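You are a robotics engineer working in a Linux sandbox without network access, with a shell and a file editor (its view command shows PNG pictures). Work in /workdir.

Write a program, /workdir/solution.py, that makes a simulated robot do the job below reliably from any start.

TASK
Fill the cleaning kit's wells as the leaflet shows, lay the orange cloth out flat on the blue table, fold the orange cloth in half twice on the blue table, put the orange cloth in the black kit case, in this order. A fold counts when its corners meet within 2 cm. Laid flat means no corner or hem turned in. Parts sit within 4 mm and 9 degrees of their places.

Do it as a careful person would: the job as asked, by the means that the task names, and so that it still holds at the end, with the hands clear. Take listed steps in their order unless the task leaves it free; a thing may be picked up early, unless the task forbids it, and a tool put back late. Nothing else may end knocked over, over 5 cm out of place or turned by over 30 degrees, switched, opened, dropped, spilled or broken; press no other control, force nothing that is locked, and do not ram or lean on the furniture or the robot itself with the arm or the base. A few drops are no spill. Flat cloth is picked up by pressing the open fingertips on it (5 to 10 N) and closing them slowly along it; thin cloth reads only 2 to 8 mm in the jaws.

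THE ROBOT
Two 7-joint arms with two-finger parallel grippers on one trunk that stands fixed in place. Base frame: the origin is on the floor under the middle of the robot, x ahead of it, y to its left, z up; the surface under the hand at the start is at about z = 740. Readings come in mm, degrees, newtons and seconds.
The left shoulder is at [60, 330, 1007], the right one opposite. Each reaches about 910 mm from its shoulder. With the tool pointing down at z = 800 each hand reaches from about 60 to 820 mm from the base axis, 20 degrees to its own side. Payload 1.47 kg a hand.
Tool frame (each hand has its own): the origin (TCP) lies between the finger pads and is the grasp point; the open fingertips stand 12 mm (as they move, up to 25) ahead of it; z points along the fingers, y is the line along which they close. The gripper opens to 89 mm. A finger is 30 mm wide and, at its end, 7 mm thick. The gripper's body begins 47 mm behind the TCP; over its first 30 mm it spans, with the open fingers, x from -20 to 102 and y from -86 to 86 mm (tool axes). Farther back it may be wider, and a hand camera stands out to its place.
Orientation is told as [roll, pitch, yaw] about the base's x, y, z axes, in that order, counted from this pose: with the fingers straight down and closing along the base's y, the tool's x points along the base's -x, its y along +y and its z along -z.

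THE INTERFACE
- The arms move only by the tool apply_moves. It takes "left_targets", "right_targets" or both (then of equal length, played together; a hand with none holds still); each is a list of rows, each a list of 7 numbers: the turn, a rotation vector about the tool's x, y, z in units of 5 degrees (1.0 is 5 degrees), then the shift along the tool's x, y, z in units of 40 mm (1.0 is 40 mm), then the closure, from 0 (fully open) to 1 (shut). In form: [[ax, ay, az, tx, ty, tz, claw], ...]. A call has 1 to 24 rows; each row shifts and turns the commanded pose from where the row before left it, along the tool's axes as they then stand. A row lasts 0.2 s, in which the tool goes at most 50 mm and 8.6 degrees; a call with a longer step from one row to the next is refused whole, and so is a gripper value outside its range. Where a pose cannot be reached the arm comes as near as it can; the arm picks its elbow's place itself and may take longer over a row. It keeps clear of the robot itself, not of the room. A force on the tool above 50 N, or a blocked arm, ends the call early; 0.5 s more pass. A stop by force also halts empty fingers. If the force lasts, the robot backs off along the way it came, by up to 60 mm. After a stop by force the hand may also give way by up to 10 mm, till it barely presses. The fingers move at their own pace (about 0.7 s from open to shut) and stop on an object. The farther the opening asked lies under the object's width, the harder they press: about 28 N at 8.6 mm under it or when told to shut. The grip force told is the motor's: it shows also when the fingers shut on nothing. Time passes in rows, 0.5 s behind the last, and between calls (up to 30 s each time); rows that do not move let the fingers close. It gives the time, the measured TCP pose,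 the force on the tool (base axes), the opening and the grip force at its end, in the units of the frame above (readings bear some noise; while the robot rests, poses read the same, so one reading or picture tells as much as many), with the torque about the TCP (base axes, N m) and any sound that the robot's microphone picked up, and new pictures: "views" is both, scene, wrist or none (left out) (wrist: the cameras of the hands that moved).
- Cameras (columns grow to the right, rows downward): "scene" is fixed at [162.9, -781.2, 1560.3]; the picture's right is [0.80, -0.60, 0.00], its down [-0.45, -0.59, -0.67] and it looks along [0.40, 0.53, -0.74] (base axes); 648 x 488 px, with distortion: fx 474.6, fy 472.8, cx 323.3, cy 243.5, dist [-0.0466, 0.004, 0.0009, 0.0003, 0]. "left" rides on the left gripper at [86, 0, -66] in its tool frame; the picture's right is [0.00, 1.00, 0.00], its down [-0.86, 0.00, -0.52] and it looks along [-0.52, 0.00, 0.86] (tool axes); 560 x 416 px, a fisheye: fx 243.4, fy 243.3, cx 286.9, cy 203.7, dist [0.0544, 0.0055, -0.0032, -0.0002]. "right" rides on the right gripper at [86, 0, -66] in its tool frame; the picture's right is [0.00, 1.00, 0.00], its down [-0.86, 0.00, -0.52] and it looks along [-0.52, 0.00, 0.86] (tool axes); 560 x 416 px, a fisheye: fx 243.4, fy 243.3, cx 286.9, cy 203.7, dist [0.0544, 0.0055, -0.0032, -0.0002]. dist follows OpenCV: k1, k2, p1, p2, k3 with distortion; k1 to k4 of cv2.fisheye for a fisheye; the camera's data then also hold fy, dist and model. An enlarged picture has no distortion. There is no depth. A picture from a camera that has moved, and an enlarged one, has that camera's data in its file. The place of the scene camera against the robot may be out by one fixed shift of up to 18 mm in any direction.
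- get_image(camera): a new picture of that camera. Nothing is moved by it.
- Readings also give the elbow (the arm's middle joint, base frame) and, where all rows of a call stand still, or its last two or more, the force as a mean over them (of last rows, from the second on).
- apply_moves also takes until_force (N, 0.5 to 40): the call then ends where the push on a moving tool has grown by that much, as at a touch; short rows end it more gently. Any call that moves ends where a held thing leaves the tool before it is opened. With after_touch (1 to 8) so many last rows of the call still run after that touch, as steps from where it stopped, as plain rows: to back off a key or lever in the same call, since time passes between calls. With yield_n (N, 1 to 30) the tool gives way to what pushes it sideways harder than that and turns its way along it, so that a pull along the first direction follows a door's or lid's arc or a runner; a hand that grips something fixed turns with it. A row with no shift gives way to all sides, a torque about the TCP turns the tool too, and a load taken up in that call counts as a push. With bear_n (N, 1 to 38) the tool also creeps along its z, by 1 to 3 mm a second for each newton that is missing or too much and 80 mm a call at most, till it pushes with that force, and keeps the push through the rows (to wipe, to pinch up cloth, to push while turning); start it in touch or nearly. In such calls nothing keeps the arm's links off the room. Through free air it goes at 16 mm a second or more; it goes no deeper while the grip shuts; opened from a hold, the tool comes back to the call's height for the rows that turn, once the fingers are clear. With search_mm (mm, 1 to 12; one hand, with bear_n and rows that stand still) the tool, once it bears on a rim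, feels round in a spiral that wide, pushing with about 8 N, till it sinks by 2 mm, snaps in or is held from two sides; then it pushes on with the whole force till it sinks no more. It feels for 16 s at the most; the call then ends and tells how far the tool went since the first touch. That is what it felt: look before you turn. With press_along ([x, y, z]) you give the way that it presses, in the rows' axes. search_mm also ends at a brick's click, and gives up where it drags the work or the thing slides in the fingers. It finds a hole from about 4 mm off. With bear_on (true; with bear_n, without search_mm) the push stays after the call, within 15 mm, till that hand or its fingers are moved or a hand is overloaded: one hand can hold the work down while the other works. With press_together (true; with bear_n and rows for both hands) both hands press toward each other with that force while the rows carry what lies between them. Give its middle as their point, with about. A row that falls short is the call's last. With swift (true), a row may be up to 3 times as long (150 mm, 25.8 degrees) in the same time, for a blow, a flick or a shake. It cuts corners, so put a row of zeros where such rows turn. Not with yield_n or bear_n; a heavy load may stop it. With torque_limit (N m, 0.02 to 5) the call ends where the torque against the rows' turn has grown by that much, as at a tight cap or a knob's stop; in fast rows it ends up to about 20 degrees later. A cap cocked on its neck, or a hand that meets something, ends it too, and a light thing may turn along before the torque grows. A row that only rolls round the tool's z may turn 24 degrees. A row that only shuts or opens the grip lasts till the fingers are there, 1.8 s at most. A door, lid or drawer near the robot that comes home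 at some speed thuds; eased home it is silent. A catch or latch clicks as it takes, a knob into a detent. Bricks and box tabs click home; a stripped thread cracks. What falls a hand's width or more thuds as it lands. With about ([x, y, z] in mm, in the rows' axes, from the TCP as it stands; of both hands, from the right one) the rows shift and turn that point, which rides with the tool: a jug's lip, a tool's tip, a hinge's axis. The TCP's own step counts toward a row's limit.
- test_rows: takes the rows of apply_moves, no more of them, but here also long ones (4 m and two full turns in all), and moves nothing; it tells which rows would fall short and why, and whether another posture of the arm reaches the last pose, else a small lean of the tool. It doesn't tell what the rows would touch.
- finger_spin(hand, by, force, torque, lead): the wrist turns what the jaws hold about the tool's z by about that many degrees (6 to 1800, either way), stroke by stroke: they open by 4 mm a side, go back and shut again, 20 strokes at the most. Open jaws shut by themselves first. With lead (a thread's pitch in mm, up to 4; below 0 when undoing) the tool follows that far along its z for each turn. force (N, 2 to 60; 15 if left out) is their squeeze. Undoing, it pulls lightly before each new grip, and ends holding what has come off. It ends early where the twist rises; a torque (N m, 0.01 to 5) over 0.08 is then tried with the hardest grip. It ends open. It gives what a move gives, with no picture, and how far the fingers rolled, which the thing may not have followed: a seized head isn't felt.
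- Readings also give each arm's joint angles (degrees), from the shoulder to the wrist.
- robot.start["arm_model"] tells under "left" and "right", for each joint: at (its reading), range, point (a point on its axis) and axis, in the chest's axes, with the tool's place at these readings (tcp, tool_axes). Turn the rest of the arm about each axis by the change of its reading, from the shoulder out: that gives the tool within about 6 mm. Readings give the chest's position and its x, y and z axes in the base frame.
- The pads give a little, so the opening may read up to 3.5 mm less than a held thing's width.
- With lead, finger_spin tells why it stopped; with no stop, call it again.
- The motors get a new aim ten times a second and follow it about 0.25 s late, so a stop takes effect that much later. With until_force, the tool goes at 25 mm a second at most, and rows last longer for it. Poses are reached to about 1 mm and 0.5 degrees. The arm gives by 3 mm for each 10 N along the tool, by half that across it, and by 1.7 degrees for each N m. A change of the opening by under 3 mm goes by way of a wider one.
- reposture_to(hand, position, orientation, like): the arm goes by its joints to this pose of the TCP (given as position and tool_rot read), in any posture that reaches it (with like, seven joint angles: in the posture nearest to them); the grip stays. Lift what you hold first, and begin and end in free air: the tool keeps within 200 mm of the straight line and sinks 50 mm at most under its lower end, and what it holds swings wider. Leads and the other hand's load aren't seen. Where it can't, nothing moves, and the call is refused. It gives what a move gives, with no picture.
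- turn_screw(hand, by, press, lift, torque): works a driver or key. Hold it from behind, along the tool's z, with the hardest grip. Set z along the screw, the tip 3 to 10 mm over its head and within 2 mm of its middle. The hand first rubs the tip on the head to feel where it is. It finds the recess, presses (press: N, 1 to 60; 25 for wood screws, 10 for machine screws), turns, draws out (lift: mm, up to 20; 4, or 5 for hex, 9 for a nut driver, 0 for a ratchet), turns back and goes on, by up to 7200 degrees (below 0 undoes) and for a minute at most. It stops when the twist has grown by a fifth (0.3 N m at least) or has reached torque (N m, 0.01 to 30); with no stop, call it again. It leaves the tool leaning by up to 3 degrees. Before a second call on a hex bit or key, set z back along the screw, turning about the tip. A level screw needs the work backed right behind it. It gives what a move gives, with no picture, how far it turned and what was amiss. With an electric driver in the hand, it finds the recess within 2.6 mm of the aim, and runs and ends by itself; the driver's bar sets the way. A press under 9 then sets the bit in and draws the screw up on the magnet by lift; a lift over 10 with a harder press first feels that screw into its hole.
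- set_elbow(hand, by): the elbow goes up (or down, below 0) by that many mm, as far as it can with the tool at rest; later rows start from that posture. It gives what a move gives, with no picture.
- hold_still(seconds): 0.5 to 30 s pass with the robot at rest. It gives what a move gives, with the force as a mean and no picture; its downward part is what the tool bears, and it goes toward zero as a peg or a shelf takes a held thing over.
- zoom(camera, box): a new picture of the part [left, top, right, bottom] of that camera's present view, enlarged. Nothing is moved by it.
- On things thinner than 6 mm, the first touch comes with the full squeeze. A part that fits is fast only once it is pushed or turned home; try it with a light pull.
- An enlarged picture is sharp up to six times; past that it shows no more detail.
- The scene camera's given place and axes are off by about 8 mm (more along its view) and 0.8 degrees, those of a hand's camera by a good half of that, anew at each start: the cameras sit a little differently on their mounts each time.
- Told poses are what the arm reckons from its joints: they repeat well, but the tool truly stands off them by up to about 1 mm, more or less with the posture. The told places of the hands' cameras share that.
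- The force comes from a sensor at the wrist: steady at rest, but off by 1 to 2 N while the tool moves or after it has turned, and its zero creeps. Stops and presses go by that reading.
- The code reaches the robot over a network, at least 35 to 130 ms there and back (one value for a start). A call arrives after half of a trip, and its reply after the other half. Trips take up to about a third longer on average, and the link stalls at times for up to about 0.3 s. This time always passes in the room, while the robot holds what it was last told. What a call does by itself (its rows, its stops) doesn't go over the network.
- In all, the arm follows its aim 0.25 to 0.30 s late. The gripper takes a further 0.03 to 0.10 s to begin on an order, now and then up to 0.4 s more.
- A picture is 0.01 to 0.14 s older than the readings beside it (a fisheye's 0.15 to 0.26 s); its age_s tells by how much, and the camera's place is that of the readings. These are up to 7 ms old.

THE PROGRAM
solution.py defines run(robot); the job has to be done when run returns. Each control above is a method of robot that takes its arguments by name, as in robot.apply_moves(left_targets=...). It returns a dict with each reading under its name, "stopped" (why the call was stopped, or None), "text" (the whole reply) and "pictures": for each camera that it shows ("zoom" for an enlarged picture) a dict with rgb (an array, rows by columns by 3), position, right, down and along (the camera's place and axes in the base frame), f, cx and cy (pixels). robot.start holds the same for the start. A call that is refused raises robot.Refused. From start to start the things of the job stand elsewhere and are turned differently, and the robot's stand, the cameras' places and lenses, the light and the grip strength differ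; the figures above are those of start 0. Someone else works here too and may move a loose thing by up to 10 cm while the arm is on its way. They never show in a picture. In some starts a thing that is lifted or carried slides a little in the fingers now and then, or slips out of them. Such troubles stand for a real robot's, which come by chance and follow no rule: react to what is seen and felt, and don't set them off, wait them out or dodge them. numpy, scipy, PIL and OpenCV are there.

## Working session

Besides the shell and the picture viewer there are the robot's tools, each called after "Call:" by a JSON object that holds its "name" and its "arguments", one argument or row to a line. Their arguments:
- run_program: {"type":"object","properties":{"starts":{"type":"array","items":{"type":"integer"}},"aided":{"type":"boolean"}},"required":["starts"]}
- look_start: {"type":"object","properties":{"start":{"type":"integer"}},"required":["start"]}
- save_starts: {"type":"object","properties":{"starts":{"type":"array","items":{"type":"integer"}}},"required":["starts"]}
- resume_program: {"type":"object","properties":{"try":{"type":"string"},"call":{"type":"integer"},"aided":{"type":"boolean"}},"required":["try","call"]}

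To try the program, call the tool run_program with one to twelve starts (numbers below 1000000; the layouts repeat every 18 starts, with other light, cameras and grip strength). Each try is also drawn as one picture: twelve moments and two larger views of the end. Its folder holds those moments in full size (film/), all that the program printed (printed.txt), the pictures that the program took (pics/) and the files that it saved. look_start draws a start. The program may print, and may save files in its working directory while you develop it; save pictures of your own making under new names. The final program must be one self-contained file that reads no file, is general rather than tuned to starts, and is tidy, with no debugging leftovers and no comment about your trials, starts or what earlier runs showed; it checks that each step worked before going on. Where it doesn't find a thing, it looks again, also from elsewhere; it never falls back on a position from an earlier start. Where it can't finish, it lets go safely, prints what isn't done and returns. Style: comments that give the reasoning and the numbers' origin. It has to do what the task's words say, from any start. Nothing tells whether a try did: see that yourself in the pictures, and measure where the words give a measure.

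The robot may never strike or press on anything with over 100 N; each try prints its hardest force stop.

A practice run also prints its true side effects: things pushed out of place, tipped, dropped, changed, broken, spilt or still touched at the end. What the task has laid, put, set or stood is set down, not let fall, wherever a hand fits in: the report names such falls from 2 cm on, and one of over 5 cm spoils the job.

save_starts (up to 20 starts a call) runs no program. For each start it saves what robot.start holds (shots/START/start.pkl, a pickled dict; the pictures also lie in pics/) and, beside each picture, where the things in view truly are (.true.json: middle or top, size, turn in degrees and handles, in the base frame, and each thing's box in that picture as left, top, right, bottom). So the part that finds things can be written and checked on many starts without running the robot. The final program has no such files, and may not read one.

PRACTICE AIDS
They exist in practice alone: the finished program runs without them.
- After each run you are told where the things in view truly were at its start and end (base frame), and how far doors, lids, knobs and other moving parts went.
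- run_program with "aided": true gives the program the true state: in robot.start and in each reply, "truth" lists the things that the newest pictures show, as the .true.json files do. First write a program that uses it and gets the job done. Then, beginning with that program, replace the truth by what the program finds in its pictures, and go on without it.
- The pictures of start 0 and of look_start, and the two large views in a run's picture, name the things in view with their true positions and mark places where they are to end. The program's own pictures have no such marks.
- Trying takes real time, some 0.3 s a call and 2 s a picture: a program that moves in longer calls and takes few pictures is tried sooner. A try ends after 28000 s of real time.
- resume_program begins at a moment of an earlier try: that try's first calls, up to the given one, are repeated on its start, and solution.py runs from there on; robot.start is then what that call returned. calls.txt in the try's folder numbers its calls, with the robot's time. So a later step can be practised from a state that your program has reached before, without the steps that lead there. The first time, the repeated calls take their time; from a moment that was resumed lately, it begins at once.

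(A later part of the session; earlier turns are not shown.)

```bash
cd /workdir && cat src/p1_base.py src/p2_eyes.py
```

```text
"""Fill the cleaning kit, lay the orange cloth flat, fold it twice and put it in the case.

All seeing is done with the two wrist cameras, which are first calibrated on the grain of
the table. Lengths are in mm and angles in degrees, in the base frame.
"""
from collections import namedtuple
from contextlib import suppress
from itertools import combinations, permutations

import cv2
import numpy as np
from scipy.ndimage import gaussian_filter1d, map_coordinates
from scipy.optimize import least_squares
from scipy.spatial.transform import Rotation as Rot

HANDS = ('left', 'right')
OTHER = {'left': 'right', 'right': 'left'}
SIDEWAYS = {'left': 1.0, 'right': -1.0}
ABREAST = {'left': 270.0, 'right': 90.0}  # yaws that close along x, with the cameras facing apart
TABLE_Z = 740.0
MAX_GAP = 89.0
UP = np.array([0.0, 0.0, 1.0])
DOWN = np.diag([-1.0, 1.0, -1.0])  # the tool's axes at roll = pitch = yaw = 0
SHOULDER = {'left': np.array([60.0, 330.0, 1007.0]), 'right': np.array([60.0, -330.0, 1007.0])}


class Setback(Exception):
    """A step did not go as planned; the caller looks again or gives up."""


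# ---------------------------------------------------------------------------- geometry

def norm(v):
    return np.linalg.norm(v, axis=-1)


def unit(v):
    v = np.asarray(v, float)
    return v / np.maximum(norm(v), 1e-9)[..., None]


def heading(v):
    return float(np.degrees(np.arctan2(v[1], v[0])))


def direction(angle):
    return np.stack([np.cos(np.radians(angle)), np.sin(np.radians(angle))], -1)


def left_of(v):
    return np.stack([-v[..., 1], v[..., 0]], -1)


def cross(a, b):
    return np.sum(left_of(a) * b, -1)


def turned(v, angle):
    return np.asarray(v, float) @ direction(np.array([angle, angle + 90.0]))


def wrap(angle, period=360.0):
    return (angle + period / 2) % period - period / 2


def at(xy, z):
    """The point or points xy at the height z."""
    xy = np.asarray(xy, float)[..., :2]
    return np.concatenate([xy, np.full(xy.shape[:-1] + (1,), z)], -1)


def square(centre, half, z=TABLE_Z):
    return at([np.add(centre[:2], (i, j)) for i in (-half, 0, half) for j in (-half, 0, half)], z)


def pose(point, yaw, lean=(0.0, 0.0)):
    """A tool pose [x, y, z, yaw, lean x, lean y].

    The yaw is not wrapped, so that it also tells how the last joint is wound. The fingers
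    close along the heading yaw + 90 and point off the vertical toward the lean.
    """
    return np.array([*point[:3], yaw, *lean], float)


def lean_matrix(lean):
    return Rot.from_rotvec([lean[1], -lean[0], 0.0], degrees=True).as_matrix()


def tool_axes(q):
    return lean_matrix(q[4:]) @ Rot.from_euler('z', q[3], degrees=True).as_matrix() @ DOWN


def tip_length(gap):
    """How far the fingertips stand ahead of the TCP, as measured by touching the table."""
    return float(np.interp(gap, [0, 15, 30, 50, 70, 89], [24.6, 25.2, 25.2, 22.9, 18.8, 12.3]))


def mid_yaw(hand, point):
    """The yaw at which the last joint is in the middle of its range of 175 either way."""
    return 180.0 + heading(point[:2] - SHOULDER[hand][:2])


def stretch(hand, q):
    """Shoulder to wrist. By the arm model the wrist lies 247 behind the TCP and 76 aside."""
    z = tool_axes(q)[:, 2]
    v = q[:3] - 247.0 * z - SHOULDER[hand]
    return float(np.hypot(v @ z, norm(v - (v @ z) * z) - 76.0))


def within_reach(hand, q):
    """The pose, leant away from the shoulder till the arm is 25 short of its full 649."""
    q = np.array(q, float)
    for _ in range(45):
        if stretch(hand, q) > 624.0:
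            q[4:] += unit(q[:2] - SHOULDER[hand][:2])
    return q


def by_tips(hand, xy, height, yaw, lean=(0.0, 0.0), gap=0.0):
    """The pose within reach that puts the point between the fingertips at that height over xy."""
    tips = at(xy, TABLE_Z + height)
    q = pose(tips, yaw, lean)
    for _ in range(2):
        q = within_reach(hand, q)
        q[:3] = tips - tool_axes(q)[:, 2] * tip_length(gap)
    return q


# -------------------------------------------------------------------------------- arms

class Arms:
    """Moves the hands through poses in the base frame and keeps the newest readings."""

    def __init__(self, robot):
        self.robot = robot
        self.state = dict(robot.hold_still(seconds=0.5))
        self.opening = {hand: self.gap(hand) for hand in HANDS}

    def gap(self, hand):
        return self.state[hand + '_finger_gap']

    def force(self, hand):
        return np.array(self.state[hand + '_ft_force'], float)

    def tcp(self, hand):
        return np.array(self.state[hand + '_position'], float)

    def tips(self, hand):
        return self.tcp(hand) + self.axes(hand)[:, 2] * tip_length(self.gap(hand))

    def axes(self, hand):
        return Rot.from_euler('xyz', self.state[hand + '_tool_rot'], degrees=True).as_matrix() @ DOWN

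    def pose(self, hand):
        point, axes = self.tcp(hand), self.axes(hand)
        lean = unit(axes[:2, 2]) * np.degrees(np.arccos(np.clip(-axes[2, 2], -1, 1)))
        yaw = heading((lean_matrix(lean).T @ axes @ DOWN)[:, 0])
        last_joint = self.state[hand + '_joint angles'][6]
        wound = mid_yaw(hand, point) + (last_joint if hand == 'left' else -last_joint)
        return pose(point, wound + wrap(yaw - wound), lean)

    def rows(self, paths, step, turn, gaps):
        """Rows of at most `step` mm and `turn` degrees that keep the hands in time."""
        dense = {hand: [self.pose(hand)] for hand in paths}
        for goals in zip(*(np.atleast_2d(path) for path in paths.values())):
            ways = [within_reach(hand, goal) - dense[hand][-1] for hand, goal in zip(paths, goals)]
            count = max(max(norm(w[:3]) / step, (abs(w[3]) + norm(w[4:])) / turn) for w in ways)
            shares = np.linspace(0, 1, max(int(np.ceil(count)), 1) + 1)[1:]
            for hand, way in zip(paths, ways):
                dense[hand] += list(dense[hand][-1] + np.outer(shares, way))
        rows = {hand: [] for hand in paths}
        for hand, poses in dense.items():
            openings = np.linspace(self.opening[hand], gaps.get(hand, self.opening[hand]), len(poses))
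            for a, b, gap in zip(poses, poses[1:], openings[1:]):
                back = tool_axes(a).T
                spin = Rot.from_matrix(back @ tool_axes(b)).as_rotvec(degrees=True)
                rows[hand].append([*spin / 5, *back @ (b[:3] - a[:3]) / 40, self.claw(gap)])
        return rows

    @staticmethod
    def claw(gap):
        return np.clip(1 - gap / MAX_GAP, 0, 1)

    def play(self, rows, **options):
        """Send the rows, 24 to a call. Gives the reason if they were cut short."""
        for first in range(0, len(next(iter(rows.values()))), 24):
            chunk = {hand: np.array(r[first:first + 24], float) for hand, r in rows.items()}
            targets = {hand + '_targets': r.tolist() for hand, r in chunk.items()}
            self.state.update(self.robot.apply_moves(**targets, **options))
            self.opening.update({hand: (1 - r[-1, 6]) * MAX_GAP for hand, r in chunk.items()})
            if self.state['stopped']:
                break
        return self.state['stopped']

    def feel(self, paths, step=45.0, turn=8.0, gaps=None, **options):
        """A move that may well be stopped, as by a touch."""
        return self.play(self.rows(paths, step, turn, gaps or {}), **options)

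    def move(self, paths, **options):
        """A move that has to arrive."""
        stopped = self.feel(paths, **options)
        if stopped:
            raise Setback(stopped)
        for hand, path in paths.items():
            if norm(self.tcp(hand) - np.atleast_2d(path)[-1, :3]) > 12:
                raise Setback(f'the {hand} hand fell short of its goal')

    def shifted(self, hand, xy=(0.0, 0.0), z=0.0):
        return self.pose(hand) + [xy[0], xy[1], z, 0, 0, 0]

    def grip(self, gaps, rows=1, **options):
        """Set the openings with the hands at rest."""
        ramps = {hand: np.linspace(self.opening[hand], gap, rows + 1)[1:] for hand, gap in gaps.items()}
        still = {hand: [[0] * 6 + [self.claw(g)] for g in ramp] for hand, ramp in ramps.items()}
        return self.play(still, **options)

    def bear(self, hands, force):
        """Creep out of free air till the fingers press with that force.

        Gives what to ask for to keep it up: the sensor's zero creeps by up to 3 N.
        """
        def pushes():
            return np.array([-self.axes(hand)[:, 2] @ self.force(hand) for hand in hands])

        free = pushes()
        asked = float(max(force + free.max(), 1))
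        for _ in range(4):
            self.grip({hand: self.opening[hand] for hand in hands}, rows=8, bear_n=asked)
            if min(pushes() - free) > 0.7 * force:
                break
        return asked

    def travel(self, goals, height=TABLE_Z + 135, **options):
        """Up, across and down. At 135 the fingertips pass 20 over the tallest part."""
        paths = {}
        for hand, goal in goals.items():
            paths[hand] = np.array([self.pose(hand), goal, goal])
            paths[hand][:2, 2] = np.maximum(paths[hand][:2, 2], height)
        self.move(paths, **options)

    def set_down(self, hand):
        """Lower whatever the hand still holds till it bears, and let go."""
        if self.opening[hand] < 1 < self.gap(hand):
            self.feel({hand: self.shifted(hand, z=TABLE_Z + 40 - self.tcp(hand)[2])}, step=5, until_force=5)
            self.grip({hand: self.gap(hand) + 30})

    def park(self, hand):
        """Take the hand out of the other one's way and view."""
        goal = pose([400, SIDEWAYS[hand] * 480 + 100, 1020], ABREAST[hand])
        if norm(self.tcp(hand) - goal[:3]) > 20:
            try:
                self.travel({hand: goal})
            except Setback:
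                self.reposture(hand, goal)
            self.straighten(hand)

    def straighten(self, hand):
        """Over many moves the upper arm rolls, till the elbow hangs down to the table; undo that."""
        if abs(self.state[hand + '_joint angles'][2]) > 30:
            with suppress(self.robot.Refused):
                self.reposture(hand, self.pose(hand))

    def reposture(self, hand, q, like=None):
        """Go to a pose by the joints; by default in the plain elbow-up posture, which reaches the whole table."""
        sign, middle = -SIDEWAYS[hand], mid_yaw(hand, q)
        like = like or [sign * (middle - 180), -10, 0, 120, 0, 70, sign * float(middle - q[3])]
        angles = Rot.from_matrix(tool_axes(q) @ DOWN).as_euler('xyz', degrees=True)
        self.state.update(self.robot.reposture_to(
            hand=hand, position=q[:3].tolist(), orientation=angles.tolist(), like=like))


# ----------------------------------------------------------------------------- cameras

TABLE_RGB = np.array([80.0, 115.0, 175.0])  # pictures are balanced so that the table has this colour
COLOURS = {  # ranges of hue, saturation and value in balanced pictures
    'table': ((205, 232), (0.32, 0.75), (0.42, 1.0)),
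    'blue': ((205, 250), (0.32, 1.0), (0.35, 1.0)),
    'cap blue': ((223, 250), (0.55, 1.0), (0.35, 1.0)),
    'green': ((95, 178), (0.35, 1.0), (0.12, 1.0)),
    'amber': ((35, 60), (0.50, 1.0), (0.20, 1.0)),
    'orange': ((-25, 34), (0.20, 1.0), (0.10, 1.0)),
    'white': ((-60, 300), (0.0, 0.25), (0.55, 1.0)),
    'dark': ((-60, 300), (0.0, 0.30), (0.0, 0.52)),
}


def coloured(rgb, name):
    hsv = cv2.cvtColor(cv2.GaussianBlur(rgb, (0, 0), 0.8).astype(np.float32) / 255, cv2.COLOR_RGB2HSV)
    hsv[..., 0] = (hsv[..., 0] + 60) % 360 - 60
    low, high = np.array(COLOURS[name], np.float32).T
    return np.all((hsv >= low) & (hsv <= high), -1)


def disc(radius):
    return cv2.getStructuringElement(cv2.MORPH_ELLIPSE, (2 * radius + 1,) * 2)


def camera_axes(pic):
    return np.array([pic['right'], pic['down'], pic['along']], float)


def project(pic, points):
    x, y, z = np.moveaxis((np.asarray(points, float) - pic['position']) @ camera_axes(pic).T, -1, 0)
    if pic.get('model') == 'fisheye':
        radius = np.maximum(np.hypot(x, y), 1e-9)
        angle = np.arctan2(radius, z)
        scale = angle * np.polyval([*pic['dist'][::-1], 1.0], angle ** 2) / radius
    else:
        scale = 1 / np.maximum(z, 1.0)
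    return np.stack([pic['cx'] + pic['f'] * x * scale, pic['cy'] + pic.get('fy', pic['f']) * y * scale], -1)


def rays(pic, pixels):
    return unit(at((np.asarray(pixels) - [pic['cx'], pic['cy']]) / pic['f'], 1.0) @ camera_axes(pic))


def on_plane(pic, pixels, z):
    way = rays(pic, pixels)
    return pic['position'] + way * (z - pic['position'][2]) / way[..., 2:]


def remounted(pic, mount):
    """The picture with its camera shifted (mount[:3]) and turned (mount[3:]) in its own axes."""
    axes = camera_axes(pic)
    right, down, along = Rot.from_rotvec(mount[3:], degrees=True).as_matrix().T @ axes
    return dict(pic, position=pic['position'] + mount[:3] @ axes, right=right, down=down, along=along)


class Grid:
    """A square patch of a level plane; rows run along x and columns along y."""

    def __init__(self, centre, half, cell=1.0):
        self.cell = cell
        self.origin = np.asarray(centre[:2], float) - half
        self.xy = self.point(np.moveaxis(np.indices((int(2 * half / cell) + 1,) * 2), 0, -1))

    def point(self, index):
        return self.origin + np.asarray(index) * self.cell

    def draw(self, pic, z=TABLE_Z, image=None):
        """The picture, or an image made from it, as it falls on the plane at height z."""
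        pixels = project(pic, at(self.xy, z)).clip(-9, 9999).astype(np.float32)
        image = pic['rgb'] if image is None else image.astype(np.float32)
        return cv2.remap(image, pixels, None, cv2.INTER_LINEAR)

    def seen(self, pic, z=TABLE_Z):
        return self.draw(pic, z, np.ones(pic['rgb'].shape[:2])) > 0.99

    def share(self, pic, colour, z=TABLE_Z):
        return self.draw(pic, z, coloured(pic['rgb'], colour))

    def read(self, image, points):
        index = np.moveaxis((np.asarray(points) - self.origin) / self.cell, -1, 0)
        return map_coordinates(image, index, order=1, mode='nearest')


def table_matches(first, second, grid):
    """Pixel pairs at which two pictures show the same patch of the bare table."""
    size, reach = 24, 26  # half a patch, and twice the shift that an ill-mounted camera causes
    bare, grain = [], []
    for pic in (first, second):
        mask = cv2.erode((cv2.blur(grid.share(pic, 'table'), (7, 7)) > 0.5).astype(np.float32), disc(6))
        rgb = np.log(grid.draw(pic) + np.float32(8))
        tint = rgb[..., 0] - rgb[..., 2]  # shows the mottling, but not the arms' shadows
        mean = cv2.GaussianBlur(tint * mask, (0, 0), 8) / (cv2.GaussianBlur(mask, (0, 0), 8) + 1e-6)
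        grain.append((cv2.GaussianBlur(tint, (0, 0), 1) - mean) * mask)
        bare.append(mask)
    edge, pairs = size + reach, []
    for i in range(edge, len(grid.xy) - edge, size):
        for j in range(edge, len(grid.xy) - edge, size):
            patch = np.s_[i - size:i + size + 1, j - size:j + size + 1]
            if min(mask[patch].mean() for mask in bare) < 0.97:
                continue
            around = grain[1][i - edge:i + edge + 1, j - edge:j + edge + 1]
            score = cv2.matchTemplate(around, grain[0][patch], cv2.TM_CCOEFF_NORMED)
            _, best, _, (col, row) = cv2.minMaxLoc(score)
            if best > 0.5 and 0 < min(row, col) and max(row, col) < 2 * reach:
                before, _, after = np.array([score[row - 1:row + 2, col], score[row, col - 1:col + 2]]).T
                peak = (row, col) + 0.5 * (after - before) / (2 * best - before - after + 1e-9)
                places = at(grid.point([(i, j), peak - reach + (i, j)]), TABLE_Z)
                pairs.append([project(first, places[0]), project(second, places[1])])
    return np.array(pairs).reshape(-1, 2, 2)


def mismatch(first, second, pairs):
    """How far apart the pairs fall on the table, scaled so that lower cameras gain nothing."""
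    gaps = on_plane(first, pairs[:, 0], TABLE_Z) - on_plane(second, pairs[:, 1], TABLE_Z)
    return gaps[:, :2].ravel() * 900 / (first['position'][2] + second['position'][2] - 2 * TABLE_Z)


def robust_fit(misfit, start):
    rough = least_squares(misfit, start, loss='soft_l1', f_scale=0.5).x
    return least_squares(misfit, rough, loss='cauchy', f_scale=0.7).x


class Eyes:
    """Takes enlarged wrist pictures, corrected for the camera's mount and colour cast."""

    def __init__(self, arms):
        self.arms = arms
        self.mount = {hand: np.zeros(6) for hand in HANDS}
        self.gain = {hand: np.ones(3) for hand in HANDS}
        self.lens = {}  # each camera's data, in its tool's frame
        for hand in HANDS:
            pic, axes = arms.robot.get_image(camera=hand)['pictures'][hand], arms.axes(hand)
            right, down, along = camera_axes(pic) @ axes
            place = (pic['position'] - arms.tcp(hand)) @ axes
            self.lens[hand] = dict(pic, position=place, right=right, down=down, along=along)

    def shot(self, hand, points):
        """A picture that just holds these points."""
        lens = self.lens[hand]
        pixels = project(lens, (points - self.arms.tcp(hand)) @ self.arms.axes(hand))
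        size = np.array(lens['rgb'].shape[1::-1])
        low = np.clip(pixels.min(0), 0, size - 20)
        box = [int(v) for v in (*low, *np.clip(pixels.max(0), low + 20, size))]
        pic = self.arms.robot.zoom(camera=hand, box=box)['pictures']['zoom']
        return self.corrected(hand, pic)

    def corrected(self, hand, pic):
        rgb = np.clip(pic['rgb'] * self.gain[hand], 0, 255).astype(np.uint8)
        return remounted(dict(pic, rgb=rgb), self.mount[hand])

    def over(self, hand, xy, height, yaw=180.0, tilt=13.0):
        """The pose that puts the camera at that height over xy.

        The fingers hide the lower part of the view; a tilt of 13 centres the rest on xy.
        """
        q = pose(at(xy, TABLE_Z + height), yaw, -tilt * direction(yaw))
        q[:3] -= tool_axes(q) @ self.lens[hand]['position']
        return q

    def stations(self, hand, xy, height, spread):
        """Three poses in a triangle over xy, so that height shows as parallax in any direction."""
        apex = -1.4 if xy[0] > 450 else 1.4  # on the side where the arm has room
        poses = [self.over(hand, xy + spread * np.array([ahead, aside]), height, tilt=13 - 10 * ahead)
                 for ahead, aside in ((0, -1), (apex, 0), (0, 1))]
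        return poses if self.arms.tcp(hand)[1] < xy[1] else poses[::-1]

    def views(self, hand, xy, half, height=450.0):
        pics = []
        for q in self.stations(hand, np.asarray(xy[:2], float), height, 0.27 * height):
            with suppress(Setback):  # a picture from as far as the hand got will do
                self.arms.travel({hand: q}, gaps={hand: MAX_GAP})
            if not pics:
                self.arms.straighten(hand)
            pics.append(self.shot(hand, square(xy, half)))
        return pics

    def calibrate(self):
        """Find the mount errors that make four views of the table agree. Gives the views."""
        centre = {'left': np.array([520.0, 260.0]), 'right': np.array([540.0, -200.0])}
        pics = {hand: [] for hand in HANDS}
        for aside, turn, height in ((0, -90, 450), (-120, 0, 450), (120, 0, 450), (0, 90, 340)):
            goals = {hand: self.over(hand, centre[hand] + (0, aside), height, 180 + sign * turn)
                     for hand, sign in zip(HANDS, (1, -1))}
            if not pics['left']:
                for hand in HANDS:
                    self.arms.reposture(hand, goals[hand])
            self.arms.move(goals, gaps=dict.fromkeys(HANDS, MAX_GAP))
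            for hand in HANDS:
                pics[hand].append(self.shot(hand, square(centre[hand], 0.7 * height)))
        for hand in HANDS:
            table = np.concatenate([pic['rgb'][coloured(pic['rgb'], 'table')] for pic in pics[hand]])
            if len(table) < 10000:
                raise Setback('the blue table is not in view')
            self.gain[hand] = TABLE_RGB / np.median(table, 0)
            self.mount[hand] = self.best_mount(pics[hand], Grid(centre[hand], 280))
        return {hand: [self.corrected(hand, pic) for pic in pics[hand]] for hand in HANDS}

    @staticmethod
    def best_mount(pics, grid):
        matches = [(a, b, table_matches(a, b, grid)) for a, b in combinations(pics, 2)]

        def misfit(mount):
            gaps = [mismatch(remounted(a, mount), remounted(b, mount), pairs) for a, b, pairs in matches]
            # The mounts are said to be off by some 5 mm and half a degree.
            return np.concatenate(gaps + [mount / [10, 10, 10, 1, 1, 1]])

        return robust_fit(misfit, np.zeros(6))
```

```bash
cd /workdir && cat src/p3_kit.py
```

```text
# --------------------------------------------------------------------------------- kit

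# The kit's sizes were triangulated from wrist pictures. The case's frame has its origin in
# the middle of the case and its first axis pointing from the tray to the wells.
CASE_HALF = np.array([140.0, 102.0])
TRAY_MIDDLE, TRAY_HALF = np.array([-36.0, 0.0]), 97.0
INSERT_MIDDLE, INSERT_HALF = np.array([100.5, 0.0]), np.array([38.0, 100.0])
FLOOR_Z, INSERT_Z, RIM_Z = TABLE_Z + 4, TABLE_Z + 28, TABLE_Z + 30

Part = namedtuple('Part', [
    'name', 'round', 'half', 'height',  # half is that of its footprint
    'grip',  # the TCP's height over its foot, which keeps the fingertips above the insert
    'well',  # in the case's frame
    'mark', 'mark_area',  # the colour that tells it from afar, and that patch's least and greatest area
    'mark_height',  # which the mark stays under in the well, but not when standing on the insert
    'body', 'top', 'top_area', 'top_rgb'])  # the colours of its body and of the patch on its top
PARTS = (  # in the leaflet's order
    Part('solvent bottle', True, (17, 17), 87, 61, (102, 62), 'cap blue', (140, 600), 100,
         'white', 'blue', 250, (30, 60, 180)),
    Part('swab tube', True, (11.5, 11.5), 82, 63, (102, 2), 'amber', (110, 1900), 70,
         'amber', 'dark', 410, (25, 25, 30)),
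    Part('reel cleaner', False, (28, 14), 72, 62, (102, -60), 'green', (800, 6000), 70,
         'green', 'white', 270, (160, 160, 160)),
)


def outline(middle, half, is_round=False):
    """Points some 4 mm apart round a circle or rectangle, and the outward normals there."""
    if is_round:
        normals = direction(np.arange(0, 360, 12))
        return middle + normals * half[0], normals
    points, normals = [], []
    for normal in direction(np.arange(0, 360, 90)):
        length = abs(left_of(normal)) @ half - 4
        for along in np.arange(-length, length + 1, 4):
            points.append(middle + normal * half + along * left_of(normal))
            normals.append(normal)
    return np.array(points), np.array(normals)


class Case(namedtuple('Case', 'xy yaw')):
    def point(self, local):
        return self.xy + turned(local, self.yaw)

    def distance(self, points):
        """How far the points lie outside the case."""
        return norm(np.maximum(abs(turned(points - self.xy, -self.yaw)) - CASE_HALF, 0))

    def on_insert(self, points, margin=0.0):
        return np.all(abs(turned(points - self.xy, -self.yaw) - INSERT_MIDDLE) < INSERT_HALF + margin, -1)

    def fitted(self, pics, reach, only=None):
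        """Fit the pale insert's edges, or with the yaw kept the rim of one part's well only."""
        rims = [outline(np.array(p.well), np.add(p.half, 0.6), p.round) for p in ([only] if only else PARTS)]
        edges = [(p, -n) for p, n in rims] + ([] if only else [outline(INSERT_MIDDLE, INSERT_HALF)])
        local, darkward = (np.concatenate(e) for e in zip(*edges))
        case = self
        for span in (reach, reach / 2, 2.5):
            steps = np.arange(-span, span, 0.25)
            points, normals = case.point(local), turned(darkward, case.yaw)
            lines = at(points[:, None] + steps[:, None] * normals[:, None], INSERT_Z)
            pale = np.concatenate([map_coordinates(pic['rgb'].min(2).astype(float),
                                                   project(pic, lines).T[::-1], order=1, mode='nearest').T
                                   for pic in pics])
            drop = -gaussian_filter1d(pale, 2, order=1) / 0.25
            clear = drop.max(1) > 10  # grey levels per mm; the grain makes less than half of that
            if clear.mean() < 0.3:
                return None
            lever = np.radians(np.sum(left_of(points - case.xy) * normals, 1)) * (only is None)
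            effect = np.tile(np.column_stack([normals, lever]), (len(pics), 1))[clear]
            found = steps[drop.argmax(1)][clear]
            change = robust_fit(lambda c: np.append(effect @ c - found, 0.01 * c), np.zeros(3))
            case = Case(case.xy + change[:2], case.yaw + change[2])
        return case if np.sum(abs(effect @ change - found) < 1.5) > 0.35 * len(clear) else None


def find_case(pics, centre):
    """Match a dark tray beside a pale insert, with table all round, at every place and yaw."""
    grid = Grid(centre, 400, 4.0)
    seen = np.maximum(sum(grid.seen(pic, INSERT_Z).astype(np.float32) for pic in pics), 1)
    shares = [sum(grid.share(pic, colour, INSERT_Z) for pic in pics) / seen
              for colour in ('dark', 'white', 'table')]
    best, case = 0.2, None
    for yaw in range(0, 360, 5):
        local = turned(Grid((0, 0), 200, grid.cell).xy, -yaw)
        outside = np.max(abs(local) - CASE_HALF, -1)
        zones = (np.all(abs(local - TRAY_MIDDLE) < TRAY_HALF, -1),
                 np.all(abs(local - INSERT_MIDDLE) < INSERT_HALF, -1), (outside > 4) & (outside < 24))
        score = np.prod([cv2.filter2D(share, -1, zone / zone.sum(), borderType=cv2.BORDER_CONSTANT)
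                         for share, zone in zip(shares, zones)], 0)
        if score.max() > best:
            best, case = score.max(), Case(grid.xy.reshape(-1, 2)[score.argmax()], yaw)
    return case and case.fitted(pics, 14)


def find_mark(pics, part):
    """Triangulate the part's mark. The drawings on the leaflet are too small to pass for it."""
    sightings = []
    for number, pic in enumerate(pics):
        mask = cv2.morphologyEx(coloured(pic['rgb'], part.mark).astype(np.uint8), cv2.MORPH_OPEN, disc(1))
        _, _, stats, middles = cv2.connectedComponentsWithStats(cv2.morphologyEx(mask, cv2.MORPH_CLOSE, disc(5)))
        for label in np.argsort(-stats[1:, cv2.CC_STAT_AREA])[:6] + 1:
            way = rays(pic, middles[label])
            solid_angle = stats[label, cv2.CC_STAT_AREA] * (way @ pic['along']) ** 3 / pic['f'] ** 2
            sightings.append((number, pic['position'], np.eye(3) - np.outer(way, way), solid_angle))
    best, mark = 0.0, None
    for group in (*combinations(sightings, 2), *combinations(sightings, 3)):
        numbers, origins, across, solid_angles = (np.array(column) for column in zip(*group))
        if len(set(numbers)) < len(group):
            continue
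        point = np.linalg.lstsq(across.sum(0), np.einsum('nij,nj->i', across, origins), rcond=None)[0]
        miss = norm(np.einsum('nij,nj->ni', across, point - origins)).max()
        areas = solid_angles * norm(point - origins) ** 2
        fits = (miss < 10 and -5 < point[2] - TABLE_Z < 125 and areas.min() > 0.2 * part.mark_area[0]
                and part.mark_area[0] < areas.max() < part.mark_area[1])
        score = np.sqrt(areas).sum() * (1 - miss / 30)
        if fits and score > best:
            best, mark = score, point
    return mark


def patch_near(grid, mask, xy, area):
    """The middle, heading and width of the nearest patch of about that area, if there is one."""
    count, labels, stats, _ = cv2.connectedComponentsWithStats(mask.astype(np.uint8))
    patches = [grid.xy[labels == label] for label in range(1, count)
               if 0.55 < stats[label, cv2.CC_STAT_AREA] * grid.cell ** 2 / area < 2.2]
    if not patches:
        return None
    points = min(patches, key=lambda p: norm(p.mean(0) - xy))
    spreads, ways = np.linalg.eigh(np.cov(points.T))
    return points.mean(0), heading(ways[:, 1]), np.sqrt(12 * spreads[0])


class Table:
    """Where the table top is free: places that some picture shows bare or under the cloth."""

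    def __init__(self, pics):
        self.grid = Grid((550, 50), 640, 4.0)
        self.free = np.zeros(self.grid.xy.shape[:2], bool)
        self.add(pics)

    def add(self, pics):
        for pic in pics:
            self.free |= self.grid.share(pic, 'table') + self.grid.share(pic, 'orange') > 0.5

    def clearance(self, case):
        """A map of the distance to the table's edge and the leaflet; case and parts don't count."""
        free = (self.free | (case.distance(self.grid.xy) < 20)).astype(np.uint8)
        free = cv2.morphologyEx(cv2.medianBlur(free, 5), cv2.MORPH_CLOSE, disc(10))
        return cv2.distanceTransform(free, cv2.DIST_L2, 5) * self.grid.cell


class Kit:
    """Stands the three parts in their wells with the right hand."""
    HAND = 'right'
    CARRY_Z = TABLE_Z + 118  # a part's foot clears the seated bottle even after sliding 25 in the fingers
    SEARCH = np.array([(560, -180), (520, -360), (560, 20), (660, -220)], float)  # covers its reach

    def __init__(self, arms, eyes, table):
        self.arms, self.eyes, self.table = arms, eyes, table
        self.case, self.marks = None, {}

    def survey(self):
        """Find the case and the parts afresh, since any of them may have been moved."""
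        pics, case, self.marks = [], None, {}
        for centre in self.SEARCH:
            pics = pics[-2:] + self.eyes.views(self.HAND, centre, 330)
            self.table.add(pics[-3:])
            case = case or find_case(pics[-3:], centre)
            for part in PARTS:
                mark = None if part in self.marks else find_mark(pics, part)
                if mark is not None:
                    self.marks[part] = mark
            if case and len(self.marks) == len(PARTS):
                break
        if not case:
            raise Setback('the kit case is not to be seen')
        self.case = case

    def seated(self, part):
        mark = self.marks.get(part)
        return (mark is not None and norm(mark[:2] - self.case.point(part.well)) < 13
                and mark[2] < TABLE_Z + part.mark_height)

    def fill(self):
        self.arms.park(OTHER[self.HAND])
        for _ in range(12):
            self.survey()
            missing = [part for part in PARTS if not self.seated(part)]
            found = [part for part in missing if part in self.marks]
            if not found:
                break
            try:
                self.insert(found[0], *self.pick(found[0]))
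            except Setback as setback:
                print(f'{found[0].name}: {setback}')
                with suppress(Setback):  # it may slip on the way back too
                    self.put_back(found[0])
        if missing:
            raise Setback('not in its well: ' + ', '.join(part.name for part in missing))

    def top(self, part, xy):
        """The patch on top of the standing part, as the camera sees it from where it is."""
        z = self.foot(xy) + part.height
        pic, grid = self.eyes.shot(self.HAND, square(xy, 45, z)), Grid(xy, 45, 0.3)
        mask = cv2.morphologyEx(grid.share(pic, part.top, z), cv2.MORPH_OPEN, disc(8)) > 0.5
        return patch_near(grid, mask, xy, part.top_area)

    def flank(self, part, xy):
        """The body of a part that has fallen over; the closing bridges its label."""
        z = self.foot(xy) + part.half[1]
        pic, grid = self.eyes.shot(self.HAND, square(xy, 95, z)), Grid(xy, 95)
        mask = grid.share(pic, part.body, z) * ~self.case.on_insert(grid.xy, 8)
        mask = cv2.morphologyEx(cv2.morphologyEx(mask, cv2.MORPH_OPEN, disc(2)), cv2.MORPH_CLOSE, disc(14))
        return patch_near(grid, mask > 0.5, xy, 65 * sum(part.half))

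    def stand_up(self, part, xy):
        """Take a part that has fallen over across its body and stand it in the empty tray."""
        arms, hand = self.arms, self.HAND
        found = self.flank(part, xy)
        if not found:
            raise Setback('it is no longer where it was seen')
        xy, axis, seen_width = found
        width = min(2 * np.array(part.half), key=lambda w: abs(w - seen_width))
        floor = self.foot(xy) - TABLE_Z

        def facing(way):
            middle = mid_yaw(hand, xy)
            return middle + np.clip(wrap(heading(way) - middle), -165, 165)

        def unlike_top(way):
            with suppress(Setback):
                arms.travel({hand: self.eyes.over(hand, xy + 150 * way, 225, facing(-way), tilt=0)})
            z = TABLE_Z + floor + sum(part.half) - width / 2
            rgb = Grid(xy + 40 * way, 10).draw(self.eyes.shot(hand, square(xy, 60, z)), z)
            return np.percentile(norm(rgb - np.array(part.top_rgb)), 10)

        footward = -min((direction(axis), -direction(axis)), key=unlike_top)
        # The camera lets the hand lean 15 toward the top here, which leaves 75 for setting down.
        # The body's middle is 35 from the foot, so the fingers hold it at a height of 47.
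        grip = by_tips(hand, xy - 12 * footward, floor + 7, facing(footward), 15 * footward, width)
        arms.travel({hand: grip + [0, 0, 60, 0, 0, 0]}, gaps={hand: width + 16})
        arms.move({hand: grip}, step=10, until_force=6)
        self.close_on(width)
        pitch = min(90 - grip[4:] @ footward, 80)
        tray = self.case.point(TRAY_MIDDLE)
        upright = [by_tips(hand, tray, height, 120, -pitch * direction(120), width) for height in (170, 68, 40)]
        arms.move({hand: [arms.shifted(hand, z=130), by_tips(hand, tray, 170, 120), *upright[:2]]}, step=25)
        arms.feel({hand: upright[2]}, step=3, until_force=3)
        arms.grip({hand: width + 22}, rows=4)
        arms.move({hand: arms.shifted(hand, z=120)}, step=20)
        arms.move({hand: by_tips(hand, tray, 200, 120)})

    def close_on(self, width):
        self.arms.grip({self.HAND: 0})
        if abs(self.arms.gap(self.HAND) - width + 1) > 5:
            self.arms.grip({self.HAND: width + 18})
            raise Setback('the fingers did not close on it')

    def still_there(self, part, xy):
        """Whether the part's colour shows where it should, and hardly anywhere else near by."""
        levels = (self.foot(xy), self.foot(xy) + part.height)
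        pic = self.eyes.shot(self.HAND, np.vstack([square(xy, 45, z) for z in levels]))
        ring = outline(xy, [norm(part.half)], True)[0]
        hull = cv2.convexHull(project(pic, np.vstack([at(ring, z) for z in levels])).astype(np.int32))
        mask = coloured(pic['rgb'], part.mark)
        inside = cv2.fillConvexPoly(np.zeros(mask.shape, np.uint8), hull, 1) & mask
        return inside.mean() > max(0.003, 0.7 * mask.mean())

    def foot(self, xy):
        """The height of what a part at xy stands on."""
        if self.case.distance(xy) > 0:
            return TABLE_Z
        return INSERT_Z if self.case.on_insert(xy) else FLOOR_Z

    def room(self, part, xy, yaw, gap):
        """How much room the hand has there, counted up to 20 mm."""
        # In the hand's own plan: the knuckles stand 30 outside the pads, the camera 102 to one side.
        knuckles = xy + turned(outline(np.zeros(2), np.array([15, gap / 2 + 30]))[0], yaw)
        body = xy + turned([(-102, 20), (-102, -20), (45, 0)], yaw)
        room = self.table.grid.read(self.table.clearance(self.case), np.vstack([knuckles, body])).min()
        for other, mark in self.marks.items():
            if other != part:
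                room = min(room, norm(knuckles - mark[:2]).min() - other.half[0])
        return min(room, 20.0)

    def pick(self, part):
        """Lift the part. Gives the hand's yaw against the part's long side, and its pitch."""
        arms, hand = self.arms, self.HAND
        xy = self.marks[part][:2]
        foot = self.foot(xy)
        for _ in range(3):  # from straight above, an error of height doesn't shift the top
            arms.travel({hand: self.eyes.over(hand, xy, foot - TABLE_Z + 225, tilt=0)})
            found = self.top(part, xy)
            if not found:
                self.stand_up(part, xy)
                raise Setback('it had fallen over')
            before, (xy, long_side, _) = xy, found
            if norm(xy - before) < 6:
                break
        # Each grip is a yaw and the width that it closes on; the jaws open 9 mm wider a side.
        if part.round:
            grips = [(yaw, 2 * part.half[0]) for yaw in range(75, 286, 15)]
        else:
            grips = [(180 + wrap(long_side + turn, 180), 2 * half) for turn, half in zip((90, 0), part.half)]
        yaw, width = max(grips, key=lambda g: self.room(part, xy, g[0], g[1] + 18) - abs(g[0] - 180) / 40 - g[1] / 8)
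        arms.travel({hand: pose(at(xy, foot + part.height + 38), yaw)}, gaps={hand: width + 18})
        if not self.still_there(part, xy):
            raise Setback('it was moved')
        arms.move({hand: pose(at(xy, foot + part.grip), yaw)}, step=10, until_force=6)
        self.close_on(width)
        pitch = arms.pose(hand)[4:] @ direction(yaw)  # far out the hand leans; the pads undo only the sideways part
        arms.move({hand: arms.shifted(hand, z=self.CARRY_Z - foot)}, step=25)
        return yaw - long_side, pitch

    def insert(self, part, twist, pitch):
        arms, hand = self.arms, self.HAND

        def yaw():
            return 180.0 if part.round else 180 + wrap(self.case.yaw + twist + 45, 180) - 45

        for _ in range(3):
            well = self.case.point(part.well)
            above = self.eyes.over(hand, well, 0, yaw(), tilt=0)
            above[2] = self.CARRY_Z + part.grip
            arms.move({hand: above}, step=22)
            pic = self.eyes.shot(hand, square(well, 110, INSERT_Z))
            case = self.case.fitted([pic], 10)
            case = case and case.fitted([pic], 3, only=part)
            if not case:
                raise Setback('the case is no longer where it was seen')
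            self.case = case
            if norm(case.point(part.well) - well) < 6:
                break
        high, low, home = (pose(at(self.case.point(part.well), z + part.grip), yaw(), pitch * direction(yaw()))
                           for z in (self.CARRY_Z, INSERT_Z + 30, FLOOR_Z - 12))
        arms.move({hand: [high, low]}, step=25)
        creep = np.clip(arms.force(hand)[2], -3, 3)
        arms.feel({hand: home}, step=3, until_force=4)
        inside = max(INSERT_Z + part.grip - 5, arms.tcp(hand)[2] - 10)  # it may have slid down in the fingers
        arms.grip({hand: 0}, rows=12, bear_n=7 + creep)
        if arms.tcp(hand)[2] > inside:
            felt = arms.grip({hand: 0}, rows=4, bear_n=8, search_mm=5)
            if arms.tcp(hand)[2] > inside and 'held from two sides' not in (felt or ''):
                raise Setback('it did not go into its well')
        self.let_go()

    def let_go(self):
        self.arms.grip({self.HAND: self.arms.gap(self.HAND) + 14})
        self.arms.move({self.HAND: self.arms.shifted(self.HAND, z=70)}, step=20)

    def put_back(self, part):
        """After a setback, stand what the hand still holds where it came from."""
        arms, hand = self.arms, self.HAND
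        if arms.opening[hand] < 1 and arms.gap(hand) > 10:
            xy, yaw = self.marks[part][:2], arms.pose(hand)[3]
            z = self.foot(xy) + part.grip
            arms.travel({hand: pose(at(xy, z + 25), yaw)}, height=self.CARRY_Z + part.grip, step=30)
            arms.feel({hand: pose(at(xy, z - 10), yaw)}, step=3, until_force=4)
            self.let_go()
```

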